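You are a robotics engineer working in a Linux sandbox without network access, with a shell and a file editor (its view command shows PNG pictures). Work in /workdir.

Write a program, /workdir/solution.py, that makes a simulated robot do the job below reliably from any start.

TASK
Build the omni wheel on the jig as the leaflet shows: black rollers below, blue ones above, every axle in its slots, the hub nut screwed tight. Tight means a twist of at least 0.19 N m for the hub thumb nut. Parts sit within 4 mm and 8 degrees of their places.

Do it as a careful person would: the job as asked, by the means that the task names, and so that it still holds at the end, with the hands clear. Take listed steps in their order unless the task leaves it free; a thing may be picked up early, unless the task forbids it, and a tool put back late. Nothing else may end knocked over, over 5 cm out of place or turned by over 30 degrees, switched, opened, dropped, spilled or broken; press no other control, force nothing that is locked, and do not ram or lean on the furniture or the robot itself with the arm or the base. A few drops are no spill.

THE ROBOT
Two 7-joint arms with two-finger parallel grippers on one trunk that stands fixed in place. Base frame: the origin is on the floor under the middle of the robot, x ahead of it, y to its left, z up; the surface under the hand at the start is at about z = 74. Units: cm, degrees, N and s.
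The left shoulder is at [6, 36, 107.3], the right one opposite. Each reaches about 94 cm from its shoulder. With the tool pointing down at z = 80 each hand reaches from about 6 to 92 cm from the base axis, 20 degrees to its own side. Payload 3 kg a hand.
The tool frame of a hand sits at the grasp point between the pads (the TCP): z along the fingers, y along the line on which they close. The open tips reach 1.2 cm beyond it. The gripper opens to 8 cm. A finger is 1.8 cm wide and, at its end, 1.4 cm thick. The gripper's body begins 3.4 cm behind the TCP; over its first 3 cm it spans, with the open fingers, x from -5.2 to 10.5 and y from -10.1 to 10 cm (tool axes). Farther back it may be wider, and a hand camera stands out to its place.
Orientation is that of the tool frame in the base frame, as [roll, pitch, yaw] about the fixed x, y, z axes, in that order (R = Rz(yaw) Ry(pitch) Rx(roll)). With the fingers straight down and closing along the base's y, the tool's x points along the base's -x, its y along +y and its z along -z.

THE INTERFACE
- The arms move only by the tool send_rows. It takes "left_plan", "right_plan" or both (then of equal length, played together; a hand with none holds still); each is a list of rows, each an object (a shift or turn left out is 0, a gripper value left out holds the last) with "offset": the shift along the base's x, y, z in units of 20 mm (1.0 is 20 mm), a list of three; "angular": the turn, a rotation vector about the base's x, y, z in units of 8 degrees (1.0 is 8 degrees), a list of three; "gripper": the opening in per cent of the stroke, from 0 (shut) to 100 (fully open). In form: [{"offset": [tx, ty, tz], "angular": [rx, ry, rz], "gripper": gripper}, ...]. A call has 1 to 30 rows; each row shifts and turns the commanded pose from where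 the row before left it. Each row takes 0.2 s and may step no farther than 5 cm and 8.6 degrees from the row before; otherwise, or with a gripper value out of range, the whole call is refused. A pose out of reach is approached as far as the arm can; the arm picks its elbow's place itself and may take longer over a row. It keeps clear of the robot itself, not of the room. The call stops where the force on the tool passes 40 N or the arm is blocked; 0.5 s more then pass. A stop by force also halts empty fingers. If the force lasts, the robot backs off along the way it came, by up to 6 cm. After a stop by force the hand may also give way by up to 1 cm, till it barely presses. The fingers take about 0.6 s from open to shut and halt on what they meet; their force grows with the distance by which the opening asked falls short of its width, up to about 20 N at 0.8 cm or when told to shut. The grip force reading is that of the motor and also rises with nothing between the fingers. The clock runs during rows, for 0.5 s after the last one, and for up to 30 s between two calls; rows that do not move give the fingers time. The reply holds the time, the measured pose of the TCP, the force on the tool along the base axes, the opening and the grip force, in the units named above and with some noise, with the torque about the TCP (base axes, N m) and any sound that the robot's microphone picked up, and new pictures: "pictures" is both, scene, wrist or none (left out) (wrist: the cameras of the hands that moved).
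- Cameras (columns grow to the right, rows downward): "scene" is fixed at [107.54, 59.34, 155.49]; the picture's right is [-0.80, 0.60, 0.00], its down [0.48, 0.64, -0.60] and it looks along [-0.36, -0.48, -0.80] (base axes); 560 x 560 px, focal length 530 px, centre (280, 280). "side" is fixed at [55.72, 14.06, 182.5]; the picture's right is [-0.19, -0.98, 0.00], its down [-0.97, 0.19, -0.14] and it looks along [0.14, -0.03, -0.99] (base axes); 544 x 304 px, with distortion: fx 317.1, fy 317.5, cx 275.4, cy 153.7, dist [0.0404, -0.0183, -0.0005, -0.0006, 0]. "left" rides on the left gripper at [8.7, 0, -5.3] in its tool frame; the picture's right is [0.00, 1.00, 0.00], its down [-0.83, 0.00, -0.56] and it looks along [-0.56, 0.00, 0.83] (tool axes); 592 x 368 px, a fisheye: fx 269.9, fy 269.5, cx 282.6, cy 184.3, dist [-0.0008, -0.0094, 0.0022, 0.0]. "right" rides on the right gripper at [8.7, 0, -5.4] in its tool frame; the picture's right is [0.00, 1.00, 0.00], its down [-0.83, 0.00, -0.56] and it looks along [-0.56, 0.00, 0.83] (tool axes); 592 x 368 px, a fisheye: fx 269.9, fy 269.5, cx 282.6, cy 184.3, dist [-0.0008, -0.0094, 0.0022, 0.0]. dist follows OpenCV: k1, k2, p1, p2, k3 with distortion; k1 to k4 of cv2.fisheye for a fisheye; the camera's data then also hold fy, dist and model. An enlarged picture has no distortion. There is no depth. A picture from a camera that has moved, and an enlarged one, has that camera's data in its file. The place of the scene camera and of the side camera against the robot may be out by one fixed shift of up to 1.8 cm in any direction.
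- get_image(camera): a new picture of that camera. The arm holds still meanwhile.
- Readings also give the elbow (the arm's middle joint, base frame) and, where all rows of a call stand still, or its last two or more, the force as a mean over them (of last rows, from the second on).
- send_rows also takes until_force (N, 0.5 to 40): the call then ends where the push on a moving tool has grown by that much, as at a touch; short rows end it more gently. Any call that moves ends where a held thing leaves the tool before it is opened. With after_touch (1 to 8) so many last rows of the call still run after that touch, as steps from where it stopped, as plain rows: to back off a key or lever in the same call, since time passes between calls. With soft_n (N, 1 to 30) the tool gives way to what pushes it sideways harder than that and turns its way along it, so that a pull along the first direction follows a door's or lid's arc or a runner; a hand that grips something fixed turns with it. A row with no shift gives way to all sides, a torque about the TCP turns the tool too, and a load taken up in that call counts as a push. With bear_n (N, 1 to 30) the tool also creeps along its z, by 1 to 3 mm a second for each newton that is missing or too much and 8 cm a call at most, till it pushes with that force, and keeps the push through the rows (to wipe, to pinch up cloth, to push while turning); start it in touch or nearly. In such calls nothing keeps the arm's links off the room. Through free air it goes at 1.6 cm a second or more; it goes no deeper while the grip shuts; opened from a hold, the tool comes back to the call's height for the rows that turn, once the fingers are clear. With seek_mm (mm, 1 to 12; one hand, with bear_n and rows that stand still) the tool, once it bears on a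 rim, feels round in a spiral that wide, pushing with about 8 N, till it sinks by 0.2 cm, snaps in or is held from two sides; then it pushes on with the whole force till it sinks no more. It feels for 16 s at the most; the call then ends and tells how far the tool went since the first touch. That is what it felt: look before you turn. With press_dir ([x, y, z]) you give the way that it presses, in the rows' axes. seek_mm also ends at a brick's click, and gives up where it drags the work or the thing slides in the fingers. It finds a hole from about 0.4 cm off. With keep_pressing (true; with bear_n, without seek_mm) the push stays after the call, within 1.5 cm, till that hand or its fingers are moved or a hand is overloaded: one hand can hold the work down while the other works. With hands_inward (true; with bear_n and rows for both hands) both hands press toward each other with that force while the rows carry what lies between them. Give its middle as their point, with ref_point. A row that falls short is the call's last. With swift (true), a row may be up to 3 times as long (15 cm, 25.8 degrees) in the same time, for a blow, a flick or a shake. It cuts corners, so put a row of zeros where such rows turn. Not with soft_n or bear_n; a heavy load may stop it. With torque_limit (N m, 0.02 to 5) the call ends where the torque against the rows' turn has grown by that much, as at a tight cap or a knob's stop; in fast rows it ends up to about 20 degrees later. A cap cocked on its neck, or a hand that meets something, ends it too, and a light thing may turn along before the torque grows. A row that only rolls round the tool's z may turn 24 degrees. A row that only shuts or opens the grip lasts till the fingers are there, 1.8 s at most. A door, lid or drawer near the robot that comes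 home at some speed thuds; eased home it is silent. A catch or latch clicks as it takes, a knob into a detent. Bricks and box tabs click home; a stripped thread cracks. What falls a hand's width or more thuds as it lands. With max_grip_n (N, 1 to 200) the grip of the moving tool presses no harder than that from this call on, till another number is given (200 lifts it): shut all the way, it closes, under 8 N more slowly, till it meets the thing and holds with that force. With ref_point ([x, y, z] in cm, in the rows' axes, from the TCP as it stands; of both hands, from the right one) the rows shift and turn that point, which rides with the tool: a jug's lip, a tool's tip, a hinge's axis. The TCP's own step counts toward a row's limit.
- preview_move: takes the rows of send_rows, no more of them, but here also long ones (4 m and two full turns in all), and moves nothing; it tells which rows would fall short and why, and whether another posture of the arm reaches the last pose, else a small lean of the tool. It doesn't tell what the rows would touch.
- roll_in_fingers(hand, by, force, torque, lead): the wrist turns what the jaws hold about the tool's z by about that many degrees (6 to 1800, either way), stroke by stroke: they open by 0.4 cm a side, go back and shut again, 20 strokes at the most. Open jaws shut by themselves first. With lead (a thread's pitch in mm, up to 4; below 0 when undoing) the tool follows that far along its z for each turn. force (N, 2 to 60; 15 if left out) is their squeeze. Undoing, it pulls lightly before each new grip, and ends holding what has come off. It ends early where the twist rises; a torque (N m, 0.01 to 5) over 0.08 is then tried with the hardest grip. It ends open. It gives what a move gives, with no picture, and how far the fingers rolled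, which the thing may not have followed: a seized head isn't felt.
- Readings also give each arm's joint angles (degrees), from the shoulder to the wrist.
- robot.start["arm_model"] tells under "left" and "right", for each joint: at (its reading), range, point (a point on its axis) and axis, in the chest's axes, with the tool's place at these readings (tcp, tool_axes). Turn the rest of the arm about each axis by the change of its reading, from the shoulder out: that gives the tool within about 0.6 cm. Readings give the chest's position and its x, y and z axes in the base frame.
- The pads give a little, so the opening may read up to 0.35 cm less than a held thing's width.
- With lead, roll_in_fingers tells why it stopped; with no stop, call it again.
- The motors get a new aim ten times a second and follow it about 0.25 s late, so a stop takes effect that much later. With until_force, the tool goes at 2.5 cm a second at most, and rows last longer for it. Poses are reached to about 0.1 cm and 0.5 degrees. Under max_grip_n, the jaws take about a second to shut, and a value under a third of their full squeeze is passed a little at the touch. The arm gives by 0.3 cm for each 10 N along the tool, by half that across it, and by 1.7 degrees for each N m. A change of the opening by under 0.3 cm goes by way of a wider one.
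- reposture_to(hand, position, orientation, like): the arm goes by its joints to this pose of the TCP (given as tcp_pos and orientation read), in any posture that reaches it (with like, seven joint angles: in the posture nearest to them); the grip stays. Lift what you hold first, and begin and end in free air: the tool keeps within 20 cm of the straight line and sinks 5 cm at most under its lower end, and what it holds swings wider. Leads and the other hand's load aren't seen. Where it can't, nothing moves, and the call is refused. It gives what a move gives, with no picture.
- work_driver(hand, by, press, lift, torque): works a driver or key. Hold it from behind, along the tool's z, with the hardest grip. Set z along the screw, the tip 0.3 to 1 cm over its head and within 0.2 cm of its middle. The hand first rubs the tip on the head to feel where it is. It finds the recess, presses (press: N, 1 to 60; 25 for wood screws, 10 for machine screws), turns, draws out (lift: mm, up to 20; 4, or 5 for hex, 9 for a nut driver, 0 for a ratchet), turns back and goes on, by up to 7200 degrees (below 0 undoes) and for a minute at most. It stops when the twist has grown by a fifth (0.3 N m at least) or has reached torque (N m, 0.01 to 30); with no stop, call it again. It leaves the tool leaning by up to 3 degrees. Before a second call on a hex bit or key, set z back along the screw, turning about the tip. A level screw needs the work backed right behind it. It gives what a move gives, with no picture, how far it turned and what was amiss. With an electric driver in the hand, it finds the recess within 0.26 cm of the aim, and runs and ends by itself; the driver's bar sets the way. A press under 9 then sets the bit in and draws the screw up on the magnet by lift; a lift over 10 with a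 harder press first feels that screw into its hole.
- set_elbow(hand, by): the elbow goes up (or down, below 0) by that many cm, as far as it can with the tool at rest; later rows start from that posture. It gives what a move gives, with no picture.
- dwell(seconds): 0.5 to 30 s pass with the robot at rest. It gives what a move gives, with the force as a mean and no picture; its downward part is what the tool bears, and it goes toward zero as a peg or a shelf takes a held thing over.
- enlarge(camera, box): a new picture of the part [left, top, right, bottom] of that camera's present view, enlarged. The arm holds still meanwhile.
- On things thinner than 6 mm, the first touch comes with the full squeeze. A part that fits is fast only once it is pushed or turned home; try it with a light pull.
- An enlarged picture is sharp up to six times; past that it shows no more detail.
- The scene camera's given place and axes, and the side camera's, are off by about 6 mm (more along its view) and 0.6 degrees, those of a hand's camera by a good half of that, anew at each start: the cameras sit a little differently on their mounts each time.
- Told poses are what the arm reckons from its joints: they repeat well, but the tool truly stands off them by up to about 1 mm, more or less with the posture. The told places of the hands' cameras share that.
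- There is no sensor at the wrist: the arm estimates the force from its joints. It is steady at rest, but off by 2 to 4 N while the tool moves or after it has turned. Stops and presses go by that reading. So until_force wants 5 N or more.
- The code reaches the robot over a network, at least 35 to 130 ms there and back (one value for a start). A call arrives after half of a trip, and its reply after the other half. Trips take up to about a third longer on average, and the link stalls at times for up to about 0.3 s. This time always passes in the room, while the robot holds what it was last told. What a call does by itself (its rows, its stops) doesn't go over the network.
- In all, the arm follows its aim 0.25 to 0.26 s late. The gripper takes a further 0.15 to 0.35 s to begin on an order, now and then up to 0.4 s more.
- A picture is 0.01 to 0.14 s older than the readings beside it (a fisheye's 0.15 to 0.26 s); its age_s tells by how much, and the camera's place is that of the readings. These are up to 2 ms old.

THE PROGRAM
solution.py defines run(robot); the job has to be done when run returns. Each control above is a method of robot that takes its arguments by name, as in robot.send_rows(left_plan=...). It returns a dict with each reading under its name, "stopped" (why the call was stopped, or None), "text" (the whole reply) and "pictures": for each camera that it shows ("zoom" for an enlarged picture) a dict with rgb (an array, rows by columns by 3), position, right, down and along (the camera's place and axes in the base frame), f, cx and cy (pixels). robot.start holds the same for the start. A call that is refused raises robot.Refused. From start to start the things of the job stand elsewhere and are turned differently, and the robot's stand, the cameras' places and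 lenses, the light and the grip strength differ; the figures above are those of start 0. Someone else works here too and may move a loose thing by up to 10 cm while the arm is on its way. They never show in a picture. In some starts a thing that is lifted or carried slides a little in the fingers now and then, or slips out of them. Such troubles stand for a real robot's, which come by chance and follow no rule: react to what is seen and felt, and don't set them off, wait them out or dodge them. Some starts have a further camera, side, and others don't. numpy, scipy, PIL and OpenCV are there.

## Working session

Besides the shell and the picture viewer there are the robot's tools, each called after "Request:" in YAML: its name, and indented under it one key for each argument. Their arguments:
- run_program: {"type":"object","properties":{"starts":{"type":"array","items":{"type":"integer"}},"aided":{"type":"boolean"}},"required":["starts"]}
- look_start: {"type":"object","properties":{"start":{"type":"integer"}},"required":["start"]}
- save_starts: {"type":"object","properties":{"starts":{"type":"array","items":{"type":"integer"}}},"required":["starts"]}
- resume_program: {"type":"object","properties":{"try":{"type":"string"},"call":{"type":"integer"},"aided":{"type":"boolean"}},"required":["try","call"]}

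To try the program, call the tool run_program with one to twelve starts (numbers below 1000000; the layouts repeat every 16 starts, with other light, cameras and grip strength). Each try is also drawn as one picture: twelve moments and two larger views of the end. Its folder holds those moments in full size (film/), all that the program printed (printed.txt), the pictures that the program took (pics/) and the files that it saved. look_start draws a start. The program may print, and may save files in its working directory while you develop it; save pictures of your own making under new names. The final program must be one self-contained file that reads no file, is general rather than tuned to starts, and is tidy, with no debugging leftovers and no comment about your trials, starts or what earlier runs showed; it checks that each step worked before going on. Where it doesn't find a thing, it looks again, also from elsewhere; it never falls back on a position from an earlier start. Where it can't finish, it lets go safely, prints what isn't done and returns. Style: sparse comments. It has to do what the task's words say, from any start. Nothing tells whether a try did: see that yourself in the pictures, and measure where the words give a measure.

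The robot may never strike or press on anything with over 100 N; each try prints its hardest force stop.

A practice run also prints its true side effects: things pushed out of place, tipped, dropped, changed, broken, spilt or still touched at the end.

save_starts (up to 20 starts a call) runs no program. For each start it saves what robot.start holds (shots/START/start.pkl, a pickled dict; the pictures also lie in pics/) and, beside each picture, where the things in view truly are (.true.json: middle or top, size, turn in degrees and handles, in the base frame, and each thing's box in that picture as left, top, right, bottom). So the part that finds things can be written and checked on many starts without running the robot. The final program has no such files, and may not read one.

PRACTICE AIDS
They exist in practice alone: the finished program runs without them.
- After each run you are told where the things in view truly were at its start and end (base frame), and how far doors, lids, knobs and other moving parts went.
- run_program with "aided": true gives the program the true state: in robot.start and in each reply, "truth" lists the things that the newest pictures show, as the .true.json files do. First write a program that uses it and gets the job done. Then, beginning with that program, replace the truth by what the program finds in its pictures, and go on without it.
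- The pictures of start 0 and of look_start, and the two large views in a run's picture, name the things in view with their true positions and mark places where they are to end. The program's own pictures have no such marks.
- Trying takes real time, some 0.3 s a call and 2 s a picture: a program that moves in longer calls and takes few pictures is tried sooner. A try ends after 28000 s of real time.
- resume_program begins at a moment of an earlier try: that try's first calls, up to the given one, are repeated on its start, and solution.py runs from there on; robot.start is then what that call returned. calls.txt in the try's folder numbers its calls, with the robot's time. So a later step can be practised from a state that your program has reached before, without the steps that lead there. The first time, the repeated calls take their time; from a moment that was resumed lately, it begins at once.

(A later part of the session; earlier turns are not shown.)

View /workdir/runs/013_start2/film.png

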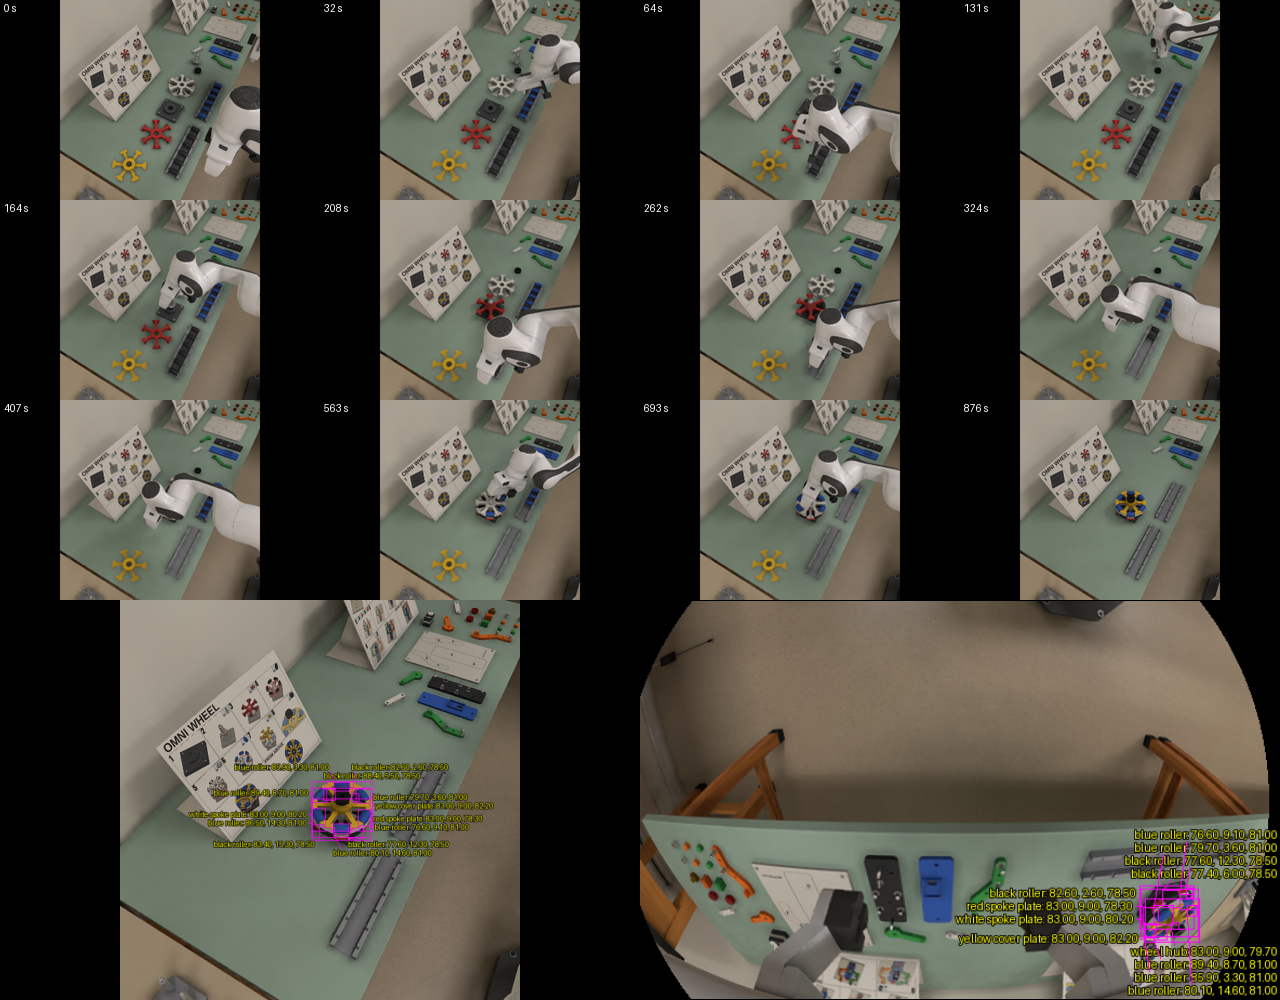

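```bash
cd /workdir && ls && wc -l src/*.py dev/*.py && cat src/a_geometry.py
```

```text
base.py
build.py
cam.py
core.py
d2.py
d3.py
d4.py
dev
dims.py
dl.py
dv.py
ex1.py
lay.py
lg.sh
mont.py
o1.py
pics
runs
shots
solution.py
src
start0
t.py
t_cal.py
t_dims.py
t_dims2.py
t_find.py
t_plan.py
t_plan2.py
t_rack.py
t_white.py
v
  264 src/a_geometry.py
  297 src/b_vision.py
  117 src/c_arms.py
   89 src/d_plans.py
   87 src/e_bench.py
  269 src/f_job.py
   27 dev/collect.py
   18 dev/fine.py
   71 dev/log.py
 1239 total
"""Builds the omni wheel on its jig: hub, red plate, black rollers, white plate, blue rollers, cover, nut.

Every part is found by fitting a model of its edges to wrist pictures. Grasps and paths are
chosen against the same models. Lengths are in cm, angles in degrees, poses are 4 x 4 matrices.
"""
import collections
import itertools

import cv2
import numpy as np
from numpy.linalg import inv, norm
from scipy.spatial import cKDTree
from scipy.spatial.transform import Rotation

TABLE = 74.0
HANDS = ("left", "right")


class Trouble(Exception):
    """A step did not go as planned."""


# ---------------------------------------------------------------- poses

def rigid(shift=(0, 0, 0), turn=(0, 0, 0)):
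    pose = np.eye(4)
    pose[:3, :3] = Rotation.from_rotvec(np.radians(turn)).as_matrix()
    pose[:3, 3] = shift
    return pose


def spin(angle):
    return rigid(turn=(0, 0, angle))


def up(height):
    return rigid((0, 0, height))


def apply(pose, points):
    return points @ pose[:3, :3].T + pose[:3, 3]


def turn_of(pose):
    return np.degrees(Rotation.from_matrix(pose[:3, :3]).as_rotvec())


def yaw_of(pose):
    return np.degrees(np.arctan2(pose[1, 0], pose[0, 0]))


def tilt_of(pose):
    return np.degrees(np.arccos(np.clip(pose[2, 2], -1, 1)))


def wrap(angle, period=360):
    return (angle + period / 2) % period - period / 2


def unit(v):
    return v / (norm(v, axis=-1, keepdims=True) + 1e-12)


def thin(points, count):
    return points[np.linspace(0, len(points) - 1, min(count, len(points))).astype(int)]


def crossing(start, end, low, high):
    """Where, from 0 to 1, each segment enters and leaves a box."""
    step = end - start + 1e-9
    a, b = (low - start) / step, (high - start) / step
    return np.maximum(np.minimum(a, b).max(-1), 0), np.minimum(np.maximum(a, b).min(-1), 1)


# ---------------------------------------------------------------- shapes

def polar(radius, angle):
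    angle = np.radians(angle)
    return np.stack([radius * np.cos(angle), radius * np.sin(angle)], -1)


def circle(radius, corners=48, start=0):
    return polar(radius, start + np.arange(corners) * 360 / corners)


def hexagon(across, start=30):
    return circle(across / np.sqrt(3), 6, start)


def repeated(half, count, start=0):
    """An outline of `count` equal sectors, from the half of one that lies above the x axis."""
    half = np.array(half, float)
    sector = np.vstack([half[::-1] * [1, -1], half])
    return np.vstack([sector @ spin(start + k * 360 / count)[:2, :2].T for k in range(count)])


def spokes(start=0, pocket=0):
    """Six spokes with a roller's gap at `start`, and axle pockets of that half width."""
    notch = [(6.4 - pocket, 2), (6.4 - pocket, 2.7), (6.4 + pocket, 2.7), (6.4 + pocket, 2)]
    half = [*polar(2.7, np.array([5.7, 17.2])), (5.6, 2.54), (5.6, 2)]
    return repeated(half + (notch if pocket else []) + [*polar(7.5, np.array([15.47, 21.3, 27.1]))], 6, start)


def rails(pockets):
    rail = [(3.1, -13.3), (3.1, 13.3), (2.1, 13.3)]
    for y in RACK_PLACES[::-1] if pockets else ():
        rail += [(2.1, y + .35), (2.75, y + .35), (2.75, y - .35), (2.1, y - .35)]
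    rail = np.array(rail + [(2.1, -13.3)])
    return rail, -rail


class Shape:
    def survey(self, points):
        """Keeps the bounds, points on the faces that look up, and a cloud for clearance checks."""
        self.low, self.high = points.min(0) - .02, points.max(0) + .02
        self.middle = (self.low + self.high) / 2
        self.radius = norm(points[:, :2], axis=1).max()
        pitch = min(.5, self.radius / 8)
        grid = np.mgrid[self.low[0]:self.high[0]:pitch, self.low[1]:self.high[1]:pitch, self.high[2]:self.low[2]:-.05]
        grid = np.moveaxis(grid, 0, -1).reshape(-1, grid.shape[-1], 3)
        solid = self.inside(grid)
        self.tops = grid[np.arange(len(grid)), solid.argmax(1)][solid.any(1)]
        points = np.vstack([points, self.tops])
        self.cloud = points[np.unique(np.round(points / .3), axis=0, return_index=True)[1]]

    def hides(self, points, eye):
        enter, leave = crossing(points, eye, self.low, self.high)
        near = np.flatnonzero(enter < leave)
        share = enter[near, None] + (leave - enter)[near, None] * np.linspace(.1, 1, 36) ** 1.6
        hidden = np.zeros(len(points), bool)
        hidden[near] = self.inside(points[near, None] + share[..., None] * (eye - points[near, None])).any(1)
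        return hidden


class Stack(Shape):
    """Extruded outlines on top of each other; a layer is its top height and its outlines."""
    CELL = .025

    def __init__(self, period, step, *layers):
        self.period, self.rests = period, [(np.eye(4), period)]
        self.levels = np.array([0] + [layer[0] for layer in layers])
        self.half = (np.abs(np.vstack([o for layer in layers for o in layer[1:]])).max(0) / self.CELL).astype(int) + 3
        self.solid = np.zeros((len(layers) + 2, *(2 * self.half[::-1] + 1)), np.uint8)
        edges = []
        for k, (top, *outlines) in enumerate(layers):
            cv2.fillPoly(self.solid[k + 1], [np.int32((o / self.CELL + self.half) * 16 + .5) for o in outlines], 1, shift=4)
            for outline in outlines:
                edges += self.trace(outline, self.levels[k], top, step)
        points, along = np.array(edges)[:, :3], np.array(edges)[:, 3:]
        upright = along[:, 2] > 0
        first = np.where(upright[:, None], [1, 0, 0], [0, 0, 1])
        around = np.einsum("kc,cnd->nkd", circle(1, 12, 15), np.array([first, np.cross(along, first)]))
        filled = self.inside(points[:, None] + .07 * around)
        crease = (filled.sum(1) >= 1) & (filled.sum(1) <= 4 + upright)
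        self.creases = points[crease], along[crease], -unit((around * filled[..., None]).sum(1))[crease]
        self.survey(points[crease])

    @staticmethod
    def trace(outline, bottom, top, step):
        edges = []
        for before, corner, after in zip(np.roll(outline, 1, 0), outline, np.roll(outline, -1, 0)):
            side = after - corner
            count = max(1, round(norm(side) / step))
            edges += [(*(corner + side * (k + .5) / count), z, *unit(side), 0) for k in range(count) for z in (bottom, top)]
            if unit(side) @ unit(corner - before) < .8:
                count = int((top - bottom) / step)
                edges += [(*corner, bottom + (top - bottom) * (k + .5) / count, 0, 0, 1) for k in range(count)]
        return edges

    def inside(self, points):
        cell = np.clip(points[..., :2] / self.CELL + self.half + .5, 0, 2 * self.half).astype(int)
        return self.solid[np.searchsorted(self.levels, points[..., 2]), cell[..., 1], cell[..., 0]] > 0

    def edges(self, eye):
        return self.creases


class Barrel(Shape):
    """A roller with its axle along x."""
    period = 180
    END, AXLE, PIN, BELLY, TAPER = 1.9, 2.59, .235, 1.19, .24 / 1.9 ** 2

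    def __init__(self):
        self.rests = [(up(self.BELLY), 180)]
        x, angle = np.mgrid[-self.AXLE:self.AXLE:21j, 0:360:20].reshape(2, -1)
        self.survey(np.c_[x, polar(self.girth(x), angle)])

    def girth(self, x):
        return np.where(abs(x) <= self.END, self.BELLY - self.TAPER * x ** 2, self.PIN)

    def inside(self, points):
        return (abs(points[..., 0]) < self.AXLE) & (norm(points[..., 1:], axis=-1) < self.girth(points[..., 0]))

    def edges(self, eye):
        found = []
        for end, count in ((self.END, 40), (self.AXLE, 14)):
            rim = circle(1, count)
            for sign in (-1, 1):
                x = np.full(count, sign * end)
                found.append((np.c_[x, rim * self.girth(end)], np.c_[0 * x, -rim[:, 1], rim[:, 0]], unit(np.c_[x / end, rim])))
        for x in (np.linspace(-1.8, 1.8, 26), np.linspace(2.05, 2.45, 4), -np.linspace(2.05, 2.45, 4)):
            girth, slope = self.girth(x), np.where(abs(x) < self.END, -2 * self.TAPER * x, 0)
            cosine = (girth + slope * (eye[0] - x)) / norm(eye[1:])
            for sign in (-1, 1):
                out = polar(1, np.degrees(np.arctan2(eye[2], eye[1]) + sign * np.arccos(np.clip(cosine, -1, 1))))
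                outline = np.c_[x, out * girth[:, None]]
                found.append([part[abs(cosine) < .9] for part in (outline, unit(np.gradient(outline, axis=0)), np.c_[0 * x, out])])
        return [np.vstack(part) for part in zip(*found)]


RACK_PLACES = 4.6 * (np.arange(6) - 2.5)
BORE = hexagon(2.45)
BOLTS = [circle(.41, 10) + corner for corner in circle(6.22, 4, 45)]
JIG = Stack(180, .3, (1.3, circle(7.78, 4, 45)), (1.47, circle(3), hexagon(2.46, 0), *BOLTS),
            (2.85, circle(3), hexagon(2.46, 0)), (3, circle(3), hexagon(2.77, 0)))
SOCKET = Stack(60, .15, (2.85, circle(2.2), hexagon(2.46, 0)), (3, circle(2.2), hexagon(2.77, 0)))
RACK = Stack(180, .3, (.32, circle(np.sqrt(2), 4, 45) * [3.1, 13.3]), (1.38, *rails(False)), (1.78, *rails(True)))
HUB = Stack(60, .2, (1.6, hexagon(2.4)), (2.1, circle(2.38)), (7.2, hexagon(2.4)), (7.4, hexagon(2)), (8.7, circle(.5, 16)))
RED = Stack(60, .3, (.7, spokes(), BORE), (1.25, spokes(0, .275), BORE), (1.4, spokes(0, .425), BORE))
WHITE = Stack(60, .3, (.5, spokes(), BORE), (1.1, circle(2.7), BORE), (1.8, spokes(30), BORE),
              (2.35, spokes(30, .275), BORE), (2.5, spokes(30, .425), BORE))
COVER = Stack(60, .3, (.5, spokes(30), BORE), (1.5, circle(2.7), BORE))
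KNOB = repeated(polar(np.array([2.1, 2, 1.96]), np.array([5.6, 14, 21.5])), 8)
NUT = Stack(45, .15, (.4, circle(1.1, 24), circle(.65, 20)), (1.8, KNOB, circle(.65, 20)))
ROLLER = Barrel()


class Thing:
    """A part or fixture. It follows what it is `on`: another thing or the arm that holds it."""

    def __init__(self, name, shape, colour, local=None, on=None):
        self.name, self.shape, self.colour, self.local, self.on = name, shape, colour, local, on

    @property
    def pose(self):
        return self.on.pose @ self.local if self.on else self.local

    @pose.setter
    def pose(self, pose):
        self.local = inv(self.on.pose) @ pose if self.on else pose

    def rest_on(self, carrier):
        pose, self.on = self.pose, carrier
        self.pose = pose

    def rides(self, carrier):
        return self.on is carrier or isinstance(self.on, Thing) and self.on.rides(carrier)

    def cloud(self):
        return apply(self.pose, self.shape.cloud)

    def centre(self):
        return apply(self.pose, self.shape.middle)


def gripper_boxes(width):
    """Low and high corners in the tool frame: fingers and palm first, then what stands behind them."""
    a = width / 2
    finger = [(-.9, a, -.6, .9, a + 1.45, 1.2), (-1.05, a, -2, 1.05, a + 2, -.6), (-1.05, a, -3.4, 1.05, a + 2.6, -2)]
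    boxes = finger + [(x0, -y1, z0, x1, -y0, z1) for x0, y0, z0, x1, y1, z1 in finger]
    boxes += [(-2.1, -10.1, -5, 2.1, 10.1, -3.4), (-3.2, -10.1, -10.4, 3.2, 10.1, -5), (-5.2, -1.7, -8.2, -2.6, 1.7, -4.5),
              (7.2, -1.5, -8.4, 10.6, 1.5, -4.9), (2.7, -1.5, -10, 8, 1.5, -6.5), (-4.6, -9, -24, 4.6, 9, -10.4)]
    return np.array(boxes).reshape(-1, 2, 3)
```

```bash
cd /workdir && cat src/b_vision.py
```

```text
# ---------------------------------------------------------------- vision

# Bounds on log(red / green), log(blue / green) and log brightness, each less that of the table.
COLOURS = {
    "table": ((-.08, -.09, -1.2), (.055, .065, .6)),
    "red": ((.6, -.4, -2), (3, .4, 1)),
    "yellow": ((.1, -3, -1.2), (.6, -.6, 1)),
    "blue": ((-1, .4, -1.6), (-.15, 2, .5)),
    "black": ((.03, .02, -3), (.3, .3, -.7)),
    "grey": ((.04, .05, -1.2), (.25, .25, .1)),
    "pale": ((.05, -.05, -.5), (.22, .2, 1)),
}


def table_grid(step, xs=(52, 104), ys=(-62, 66)):
    return np.mgrid[xs[0]:xs[1]:step, ys[0]:ys[1]:step, TABLE:TABLE + 1].reshape(3, -1).T


def camera_pose(picture):
    pose = rigid(picture["position"])
    pose[:3, :3] = Rotation.from_matrix(np.c_[picture["right"], picture["down"], picture["along"]]).as_matrix()
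    return pose


class View:
    """An undistorted wrist picture with the pose of its camera."""

    def __init__(self, picture, mount, tool, width, ground=None):
        self.told = camera_pose(picture)
        self.eye = self.told @ mount
        self.focal, self.middle = picture["f"], np.array([picture["cx"], picture["cy"]]) - .5
        self.tool, self.width = tool, width
        self.rgb = np.float32(picture["rgb"])
        self.size = np.array(self.rgb.shape[1::-1])
        self.tone = cv2.GaussianBlur(16 * np.sqrt(self.rgb + 6), (0, 0), .9)
        dx, dy = (cv2.Sobel(self.tone, -1, *order) / 8 for order in ((1, 0), (0, 1)))
        xx, yy, xy = (dx * dx).sum(2), (dy * dy).sum(2), (dx * dy).sum(2)
        self.noise = max(np.median(xx + yy), .3)
        self.grain = np.dstack([xx - yy, 2 * xy]) / (xx + yy + 12 * self.noise)[..., None]
        light = np.log(cv2.GaussianBlur(self.rgb, (0, 0), 1.2) + 8)
        self.tints = np.dstack([light[..., 0] - light[..., 1], light[..., 2] - light[..., 1], light.mean(2)])
        self.ground = self.table_tint() if ground is None else ground

    def project(self, points):
        local = (points - self.eye[:3, 3]) @ self.eye[:3, :3]
        return self.middle + self.focal * local[..., :2] / np.maximum(local[..., 2:], .1)

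    def scale(self, point):
        """Pixels to a cm at that point."""
        return self.focal / max((point - self.eye[:3, 3]) @ self.eye[:3, 2], 1)

    def shows(self, pixels):
        return ((pixels > 3) & (pixels < self.size - 4)).all(-1)

    def pick(self, image, pixels):
        cell = np.clip(pixels + .5, 0, self.size - 1).astype(int)
        values = image[cell[..., 1], cell[..., 0]]
        values[~self.shows(pixels)] = 0
        return values

    def table_tint(self):
        """The middle tint of the greener spots on the table."""
        pixels = self.project(table_grid(1, (58, 90), (-50, 50)))
        tints = self.pick(self.tints, pixels[self.shows(pixels)])
        return np.median(tints[tints[:, 0] < np.percentile(tints[:, 0], 60)], 0)

    def coloured(self, colour):
        if colour == "any":
            return ~self.coloured("table")
        return cv2.inRange(self.tints, *(np.array(COLOURS[colour]) + self.ground)) > 0

    def share(self, thing, others):
        """How much of the thing's top has its colour here."""
        points = apply(thing.pose, thing.shape.tops)
        points = points[self.clear(points + (0, 0, .1), [thing] + others)]
        return self.pick(self.coloured(thing.colour), self.project(points)).sum() / max(len(points), 5)

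    def covered(self, things, grow=0):
        """The pixels that the things and the fingers take up."""
        mask = np.zeros(self.rgb.shape[:2], np.uint8)
        corners = [apply(self.tool, np.array(list(itertools.product(*box.T)))) for box in gripper_boxes(self.width)[:6]]
        for points in [thing.cloud() for thing in things] + corners:
            outline = cv2.convexHull(np.int32(np.clip(self.project(points), -3000, 3000)))
            cv2.fillConvexPoly(mask, outline, 1)
            cv2.polylines(mask, [outline], True, 1, 1 + int(2 * grow * min(self.scale(points[0]), 30)))
        return mask > 0

    def clear(self, points, things):
        """Which points are in the picture and behind neither the gripper nor one of the things."""
        seen = self.shows(self.project(points))
        local, eye = apply(inv(self.tool), points), apply(inv(self.tool), self.eye[:3, 3])
        for low, high in gripper_boxes(self.width)[:8]:
            enter, leave = crossing(local, eye, low - .12, high + .12)
            seen &= enter >= leave
        for thing in things:
            back = inv(thing.pose)
            seen[seen] = ~thing.shape.hides(apply(back, points[seen]), apply(back, self.eye[:3, 3]))
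        return seen

    def edges(self, thing, others):
        """Points and directions of the thing's edges that this view should show, in its own frame."""
        points, along, out = thing.shape.edges(apply(inv(thing.pose), self.eye[:3, 3]))
        seen = self.clear(apply(thing.pose, points + .04 * out), [thing] + [o for o in others if o is not thing])
        return points[seen], along[seen]

    def measure(self, points, along, reach):
        """For each edge point: the edge's normal in the picture, how far off a real edge lies, and its weight."""
        pixels = self.project(points)
        tangent = unit(self.project(points + .01 * along) - pixels)
        normal = np.c_[-tangent[:, 1], tangent[:, 0]]
        steps = np.arange(-round(reach) - 2, round(reach) + 2.1, .5)
        profile = 0
        for side in (-2, 0, 2):
            line = np.float32(pixels[:, None] + normal[:, None] * steps[:, None] + tangent[:, None] * side)
            profile = profile + cv2.remap(self.tone, line, None, cv2.INTER_LINEAR, borderMode=cv2.BORDER_REPLICATE) / 3
        slope, steps = norm(profile[:, 4:] - profile[:, :-4], axis=2) / 2, steps[3:-3]
        peak = (slope[:, 1:-1] >= slope[:, :-2]) & (slope[:, 1:-1] > slope[:, 2:])
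        merit = peak * np.minimum(slope[:, 1:-1], 15) ** .7 * np.exp(-(steps / reach) ** 2)
        best, rows = merit.argmax(1), np.arange(len(points))
        a, b, c = (slope[rows, best + k] for k in range(3))
        offset = steps[best] + .25 * (a - c) / np.minimum(a - 2 * b + c, -1e-6)
        return normal, offset, peak.any(1) * np.clip((b / np.sqrt(self.noise) - 1.2) / 4, 0, 1)

    def leverage(self, points, normal, frame):
        """How the points move along their normals as they shift and turn in `frame`."""
        local = apply(inv(self.eye), points)
        pull = np.c_[normal, -(normal * local[:, :2]).sum(1) / local[:, 2]] * self.focal / local[:, 2:]
        pull = pull @ self.eye[:3, :3].T @ frame[:3, :3]
        return np.c_[pull, np.radians(np.cross(apply(inv(frame), points), pull))]

    def match(self, thing, others):
        """The share of the thing's edges that the picture bears out."""
        points, along = self.edges(thing, others)
        if len(points) < 25:
            return 0
        _, offset, weight = self.measure(apply(thing.pose, points), along @ thing.pose[:3, :3].T, 4)
        slack = np.clip(.035 * self.scale(thing.centre()), .8, 2.5)
        return np.mean(np.minimum(3 * weight, 1) * (abs(offset) < slack))

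    def seek(self, thing, others, frame, span):
        """Moves the thing to where its edges suit best, trying shifts and turns in `frame` up to `span`."""
        points, along = self.edges(thing, others)
        if len(points) < 25:
            return 0
        pose = inv(frame) @ thing.pose
        points, along = apply(pose, thin(points, 220)), thin(along, 220) @ pose[:3, :3].T
        arm = np.percentile(norm(points, axis=1), 80)
        spans = np.r_[span[:3], np.radians(span[3:]) * arm]
        step = max(spans[:3].max() / 6, .12)
        tries = [np.linspace(-s, s, 2 * n + 1) if n else [0] for s, n in zip(span, np.round(spans / step).astype(int))]
        shifts = np.array(list(itertools.product(*tries[:3])))
        grain = cv2.GaussianBlur(self.grain, (0, 0), max(.45 * step * self.scale(thing.centre()), .8))
        best = -1, None
        for turn in itertools.product(*tries[3:]):
            turned = frame @ rigid(turn=turn)
            at = apply(turned, points)
            x, y = unit(self.project(at + .01 * along @ turned[:3, :3].T) - self.project(at)).T
            pixels = self.project(at + (shifts @ frame[:3, :3].T)[:, None])
            score = (self.pick(grain, pixels) * np.c_[y * y - x * x, -2 * x * y]).sum(2).mean(1)
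            if score.max() > best[0]:
                best = score.max(), rigid(shifts[score.argmax()], turn)
        thing.pose = frame @ best[1] @ pose
        return best[0]


def fit(views, spreads, others, reaches=(.3, .2, .12, .08, .08), mount=None):
    """Fits poses to the views' edges. `spreads` gives each thing a frame and how far it may be off in it.

    With `mount`, the camera's place on the hand is fitted too and returned.
    """
    things, starts = list(spreads), [thing.pose for thing in spreads]
    sigma = [spreads[thing][1] for thing in things]
    if mount is not None:
        sigma += [(.4, .4, .4, .5, .5, .5)] + [(.04,) * 6] * len(views)
    prior = 1 / np.ravel(sigma) ** 2
    state, count, edges = np.zeros((len(sigma), 6)), len(things), {}
    for v, view in enumerate(views if mount is not None else ()):
        off = inv(view.told @ mount) @ view.eye
        state[count + 1 + v] = *off[:3, 3], *turn_of(off)
    for turn, reach in enumerate(reaches):
        hessian, gradient = np.diag(prior), -prior * state.ravel()
        for (v, view), (k, thing) in itertools.product(enumerate(views), enumerate(things)):
            if turn % 3 == 0:
                edges[v, k] = view.edges(thing, others)
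            points, along = edges[v, k]
            if len(points) < 10:
                continue
            points = apply(thing.pose, points)
            pixels = np.clip(reach * view.scale(thing.centre()), 2.5, 24)
            normal, offset, weight = view.measure(points, along @ thing.pose[:3, :3].T, pixels)
            weight = weight / (1 + (offset / (.3 * pixels)) ** 2) ** 2 / (.5 * pixels) ** 2
            rows = np.zeros((len(points), len(sigma), 6))
            rows[:, k] = view.leverage(points, normal, spreads[thing][0])
            if mount is not None:
                rows[:, count] = rows[:, count + 1 + v] = -view.leverage(points, normal, view.eye)
            rows = rows.reshape(len(points), -1)
            hessian += rows.T @ (rows * weight[:, None])
            gradient += rows.T @ (weight * offset)
        state += np.linalg.solve(hessian, gradient).reshape(-1, 6)
        moves = [rigid(x[:3], x[3:]) for x in state]
        for thing, start, move in zip(things, starts, moves):
            thing.pose = spreads[thing][0] @ move @ inv(spreads[thing][0]) @ start
        if mount is not None:
            for view, move in zip(views, moves[count + 1:]):
                view.eye = view.told @ mount @ moves[count] @ move
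    return None if mount is None else mount @ moves[count]


def upright_frame(thing):
    return rigid(thing.centre())


class Floor:
    """What the table looks like from above: where it is bare, and what stands on it besides the parts."""
    STEP, LOW, HIGH = .5, np.array([36, -84]), np.array([128, 84])

    def __init__(self, views):
        self.shape = tuple(((self.HIGH - self.LOW) / self.STEP).astype(int))
        self.cells = table_grid(self.STEP, *zip(self.LOW, self.HIGH))
        self.bare = self.anywhere(views, lambda view: view.coloured("table") & ~view.covered([]))
        self.wide = cv2.dilate(np.uint8(self.opened(~self.bare, 8)).reshape(self.shape), np.ones((7, 7))) > 0

    def anywhere(self, views, mask):
        seen = [view.pick(mask(view), view.project(self.cells)) for view in views]
        return self.opened(np.any(seen, 0), .5)

    def opened(self, mask, radius):
        disc = cv2.getStructuringElement(cv2.MORPH_ELLIPSE, (int(2 * radius / self.STEP) + 1,) * 2)
        return cv2.morphologyEx(np.uint8(mask).reshape(self.shape), cv2.MORPH_OPEN, disc).ravel() > 0

    def clutter(self, views, things):
        """Points for what isn't a part: low things, and the leaflet as a wall that leans back."""
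        free = self.anywhere(views, lambda view: view.coloured("table") & ~view.covered([]) | view.covered(things, .8) & ~view.covered([], .8))
        taken = self.opened(~free, .5)
        paper = self.anywhere(views, lambda view: view.coloured("pale"))
        paper = cv2.morphologyEx(np.uint8(paper).reshape(self.shape), cv2.MORPH_CLOSE, np.ones((15, 15)))
        paper = self.opened(paper.ravel() & taken & (self.cells[:, 0] > 75), 3)
        depth = self.STEP * cv2.distanceTransform(np.uint8(paper).reshape(self.shape), cv2.DIST_L2, 3).ravel()
        sparse = (np.indices(self.shape) % 2 == 0).all(0).ravel()
        points = [self.cells[taken & sparse] + (0, 0, height) for height in (1, 2.8)]
        points += [self.cells[(depth > height / 5 - .5) & (depth <= height / 5) & (depth > 0)] + (0, 0, height) for height in range(4, 30, 2)]
        return np.vstack(points)

    def places(self, step):
        """A grid over the table, without what is too large to be a part."""
        grid = table_grid(step)
        return grid[~self.wide[tuple(((grid[:, :2] - self.LOW) / self.STEP).astype(int).T)]]


def likely_poses(views, thing, others, floor):
    """Poses on the table at which the thing's colour fills its outline and bare table lies around it."""
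    shape, maps = thing.shape, []
    for view in views:
        own, seen = view.coloured(thing.colour), ~view.covered([])
        alike = [other for other in others if view.pick(own, view.project(other.cloud())).mean() > .25]
        around = view.coloured("table") | view.covered(others)
        maps.append(np.float32(np.dstack([own & ~view.covered(alike), around & seen, seen])))

    def shares(places, points):
        votes = sum(view.pick(image, view.project(places[:, None] + points)) for view, image in zip(views, maps))
        return (votes[..., :2] / np.maximum(votes[..., 2:], 1)).mean(1)

    places = floor.places(np.clip(shape.radius / 6, .5, .9))
    guesses = [spin(yaw) @ rest for rest, period in shape.rests for yaw in np.arange(0, period, np.degrees(1.5 / shape.radius))]
    scores = np.zeros((len(guesses), len(places)))
    for score, guess in zip(scores, guesses):
        cloud, ways = apply(guess, shape.cloud), np.c_[circle(1, 16), np.zeros(16)]
        around = cloud[(cloud @ ways.T).argmax(0)] + 1.2 * ways
        around = np.vstack([around, (around + np.roll(around, 1, 0)) / 2])
        tops = apply(guess, thin(shape.tops, 47))
        near = np.flatnonzero(shares(places, thin(tops, 5))[:, 0] > .35)
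        score[near] = shares(places[near], tops)[:, 0] * (1 + shares(places[near], around)[:, 1])
    for _ in range(8):
        guess, place = np.unravel_index(scores.argmax(), scores.shape)
        if scores[guess, place] < .6:
            return
        scores[:, norm(places - places[place], axis=1) < max(2.2, .55 * shape.radius)] = 0
        yield rigid(places[place]) @ guesses[guess]


def find(views, thing, others, floor):
    """Looks for the thing anywhere on the table and leaves it at the best place. Returns the match."""
    best, shape = (0, thing.pose), thing.shape
    for guess in likely_poses(views, thing, [other for other in others if not other.rides(thing)], floor):
        for view in views:
            thing.pose = guess
            if view.shows(view.project(apply(guess, shape.tops))).mean() < .7:
                continue
            view.seek(thing, others, upright_frame(thing), (1.7, 1.7, .3, 0, 0, min(86 / shape.radius, shape.period / 2)))
            fit([view], {thing: (upright_frame(thing), (1, 1, .4, .4, .4, 6))}, others)
            if view.share(thing, others) > .4:
                best = max(best, (view.match(thing, others), thing.pose), key=lambda found: found[0])
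        if best[0] > .58:
            break
    match, thing.pose = best
    return match
```

```bash
cd /workdir && cat src/c_arms.py src/d_plans.py
```

```text
# ---------------------------------------------------------------- arms

DOWN = rigid(turn=(0, 180, 0))


class Arm:
    """One arm: what it can reach, its moves and its camera."""
    SPAN, WRIST, CRANK = 71.93, 20.7, 8.8

    def __init__(self, robot, name):
        self.robot, self.name = robot, name
        self.side = 1 if name == "left" else -1
        start = robot.start
        self.shoulder = np.array(start["chest position"]) + start["arm_model"][name]["point"][0]
        self.read(start)
        self.aim = self.pose
        lens = start["pictures"][name]
        self.lens = lens["f"], np.array([lens["cx"], lens["cy"]])
        self.camera = inv(self.pose) @ camera_pose(lens)
        self.mount, self.ground = np.eye(4), None

    def read(self, reply):
        self.pose = rigid(reply[self.name + "_tcp_pos"])
        self.pose[:3, :3] = Rotation.from_euler("xyz", reply[self.name + "_orientation"], degrees=True).as_matrix()
        self.width = reply[self.name + "_grip_width"]
        self.force = np.array(reply[self.name + "_force"])
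        self.torque = np.array(reply[self.name + "_ft_torque"])

    def attitude(self, pose):
        """Place, lean and roll of a tool pose; the roll is counted from the middle of the last joint's range."""
        axis = np.cross((0, 0, -1), pose[:3, 2])
        lean = unit(axis) * tilt_of(pose @ DOWN)
        heading = self.heading(pose[:3, 3])
        return np.r_[pose[:3, 3], lean[:2], wrap(yaw_of(rigid(turn=-lean) @ pose @ DOWN) - heading)]

    def heading(self, place):
        way = place - self.shoulder
        return np.degrees(np.arctan2(way[1], way[0])) - 45 * self.side

    def posed(self, attitude):
        return rigid(attitude[:3], (*attitude[3:5], 0)) @ spin(attitude[5] + self.heading(attitude[:3])) @ DOWN

    def slack(self, pose):
        """How much farther the arm could stretch at that pose."""
        way = pose[:3, 3] - self.WRIST * pose[:3, 2] - self.shoulder
        along = way @ pose[:3, 2]
        return self.SPAN - np.hypot(along, norm(way - along * pose[:3, 2]) - self.CRANK)

    def reaches(self, pose, margin=.6):
        return self.slack(pose) > margin and abs(self.attitude(pose)[5]) < 145

    def between(self, start, end, step, ease=True):
        """Poses up to the end, no farther apart than the step or than a row may turn."""
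        a, b = self.attitude(start), self.attitude(end)
        count = int(np.ceil(max(norm(b[:3] - a[:3]) / step, .01)))
        while True:
            paces = np.r_[.3, np.ones(count), .5, .2] if ease and count > 1 else np.ones(count)
            poses = [self.posed(a + (b - a) * share) for share in np.cumsum(paces) / paces.sum()]
            if max(norm(turn_of(p @ inv(q))) for p, q in zip(poses, [start] + poses)) < 8.3:
                return poses
            count += 1

    def rows(self, poses):
        steps = zip([self.aim] + poses, poses)
        return [{"offset": list((b[:3, 3] - a[:3, 3]) / 2), "angular": list(turn_of(b @ inv(a)) / 8)} for a, b in steps]

    def follow(self, poses, width=None, **options):
        """Sends the tool through the poses, one a row. Returns why it was stopped, if it was."""
        for k in range(0, len(poses), 30):
            rows = self.rows(poses[k:k + 30])
            for row in rows if width is not None else ():
                row["gripper"] = float(np.clip(width / .08, 0, 100))
            reply = self.robot.send_rows(**{self.name + "_plan": rows}, **options)
            self.read(reply)
            self.aim = self.pose if reply["stopped"] else poses[k:k + 30][-1]
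            if reply["stopped"]:
                return reply["stopped"]
        return None

    def move(self, *goals, step=4, width=None):
        """A move through free air. The aim is then drawn toward the reading, as it drifts."""
        poses = [self.aim]
        for goal in goals:
            poses += self.between(poses[-1], goal, step)
        stop = self.follow(poses[1:], width)
        if stop:
            raise Trouble("the %s hand was stopped on its way" % self.name)
        error = inv(self.aim) @ self.pose
        self.aim = self.aim @ rigid(.6 * error[:3, 3], .4 * turn_of(error))

    def feel(self, goal, force, step=.3):
        """A slow move that ends at a touch. Returns whether there was one."""
        return bool(self.follow(self.between(self.aim, goal, step, ease=False), until_force=force))

    def grip(self, width):
        self.follow([self.aim], width)

    def looking_at(self, point, distance, roll=0, lean=(0, 0, 0)):
        """The tool pose from which the camera sees the point straight ahead."""
        pose = rigid(turn=lean) @ spin(roll) @ DOWN
        return rigid(point - apply(pose @ self.camera, np.array([0, 0, distance]))) @ pose

    def look(self, points, margin=1.15):
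        """An enlarged picture that takes in the points."""
        local = apply(inv(self.pose @ self.camera @ self.mount), np.asarray(points))
        flat = np.clip(local[:, :2] / np.maximum(local[:, 2:], 1), -1.3, 1.3)
        middle, half = (flat.max(0) + flat.min(0)) / 2, max(np.ptp(flat, axis=0).max() / 2 * margin, .2)
        ends = middle + [(-half, 0), (half, 0)]
        ends = self.lens[1] + self.lens[0] * unit(ends) * np.arctan(norm(ends, axis=1))[:, None]
        row = np.clip(ends[:, 1].mean(), 10, 358)
        box = np.clip(ends[0, 0], 0, 560), row - 10, np.clip(ends[1, 0], 32, 592), row + 10
        picture = self.robot.enlarge(camera=self.name, box=[int(x) for x in box])["pictures"]["zoom"]
        view = View(picture, self.mount, self.pose, self.width, self.ground)
        self.ground = view.ground
        return view


# ---------------------------------------------------------------- grasps and clearance

Grip = collections.namedtuple("Grip", "pose shut wide cost")
Plan = collections.namedtuple("Plan", "cost arm grip take put")
MARGINS = np.array([.1] * 6 + [.25, .25, .4, .6, .6, .8])


def grips(places, yaw, leans, shut, wide, cost=0):
    """Tool poses in a part's frame. The fingers lean about the line on which they close."""
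    return [Grip(spin(yaw) @ rigid(place, (0, lean, 0)) @ DOWN, shut, wide, cost + abs(lean) / 10)
            for place in places for lean in leans]


LEANS = 0, 10, -10, 20, 30, 40, 48
GRIPS = {
    HUB: grips([(0, 0, 7.4)], 30, LEANS, 2.4, 4) + grips([(0, 0, 7.7)], 30, LEANS, 2.4, 4, .5),
    RED: grips([(4.4, 0, 1.6), (-4.4, 0, 1.6)], 30, LEANS, 1.2, 2.3),
    WHITE: grips([(4.4, 0, 2.3), (-4.4, 0, 2.3)], 0, LEANS, 1.2, 2.3) + grips([(4.4, 0, 2.8), (-4.4, 0, 2.8)], 0, LEANS, 1.2, 2.3, 1),
    COVER: grips([(0, 0, 1.6)], 0, LEANS, 5.4, 6.8),
    NUT: grips([(0, 0, 1.7)], 0, LEANS, 4.2, 5.8),
    ROLLER: grips([(0, 0, .3)], 0, (0,), 2.4, 3.1),
}


def twins(shape):
    """The turns that leave the shape as it is."""
    if shape is ROLLER:
        return [spin(yaw) @ rigid(turn=(roll, 0, 0)) for yaw in (0, 180) for roll in range(-32, 33, 4)]
    return [spin(yaw) for yaw in range(0, 360, shape.period)]


def backed(tool, distance):
    return tool @ up(-distance)


def room(tool, width, points):
    """How far the gripper stays outside its margins from the table and the points."""
    boxes = gripper_boxes(width)
    rise = tool[2, :3]
    lowest = tool[2, 3] + np.minimum(boxes[:, 0] * rise, boxes[:, 1] * rise).sum(1)
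    least = (lowest - TABLE - MARGINS).min()
    local = apply(inv(tool), points)
    near = (abs(local) < (13, 12, 26)).all(1)
    local, height = local[near], points[near, 2]
    for (low, high), bottom, margin in zip(boxes, lowest, MARGINS):
        close = local[height > bottom - 2]
        if len(close):
            gap = np.maximum(low - close, close - high)
            least = min(least, (norm(np.maximum(gap, 0), axis=1) + np.minimum(gap.max(1), 0)).min() - margin)
    return least


def strain(arm, tool):
    """How awkward a pose is for the arm."""
    if not arm.reaches(tool):
        return np.inf
    roll = abs(arm.attitude(tool)[5])
    return tilt_of(tool @ DOWN) / 20 + max(2 - arm.slack(tool), 0) + roll / 300 + max(roll - 120, 0) / 30


def fits(tool, width, points):
    """Whether there is room to come to the pose along the fingers and to leave it upward."""
    return all(room(at, width, points) > 0 for at in (tool, backed(tool, 1.5), backed(tool, 4), up(2) @ tool))


def easiest(arm, grip, poses, points):
    """Of the poses that a part may be taken as having, the one where this grip suits best."""
    options = [(strain(arm, pose @ grip.pose), k, pose) for k, pose in enumerate(poses)]
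    for cost, _, pose in sorted(option for option in options if option[0] < np.inf):
        if fits(pose @ grip.pose, grip.wide, points):
            return cost, pose
    return np.inf, None


def best_plan(arms, shape, start, seats, points, limit):
    """The arm and grip that take a part to one of the seats most easily, if any costs less than the limit."""
    best = Plan(limit, None, None, None, None)
    takes = [start @ twin for twin in twins(shape)]
    puts = [seat @ twin for seat in seats for twin in twins(shape)]
    for grip, arm in itertools.product(sorted(GRIPS[shape], key=lambda grip: grip.cost), arms):
        if grip.cost < best.cost:
            cost, take = easiest(arm, grip, takes, points)
            if grip.cost + cost < best.cost:
                more, put = easiest(arm, grip, puts, points)
                if grip.cost + cost + more < best.cost:
                    best = Plan(grip.cost + cost + more, arm, grip, take, put)
    return best if best.arm else None
```

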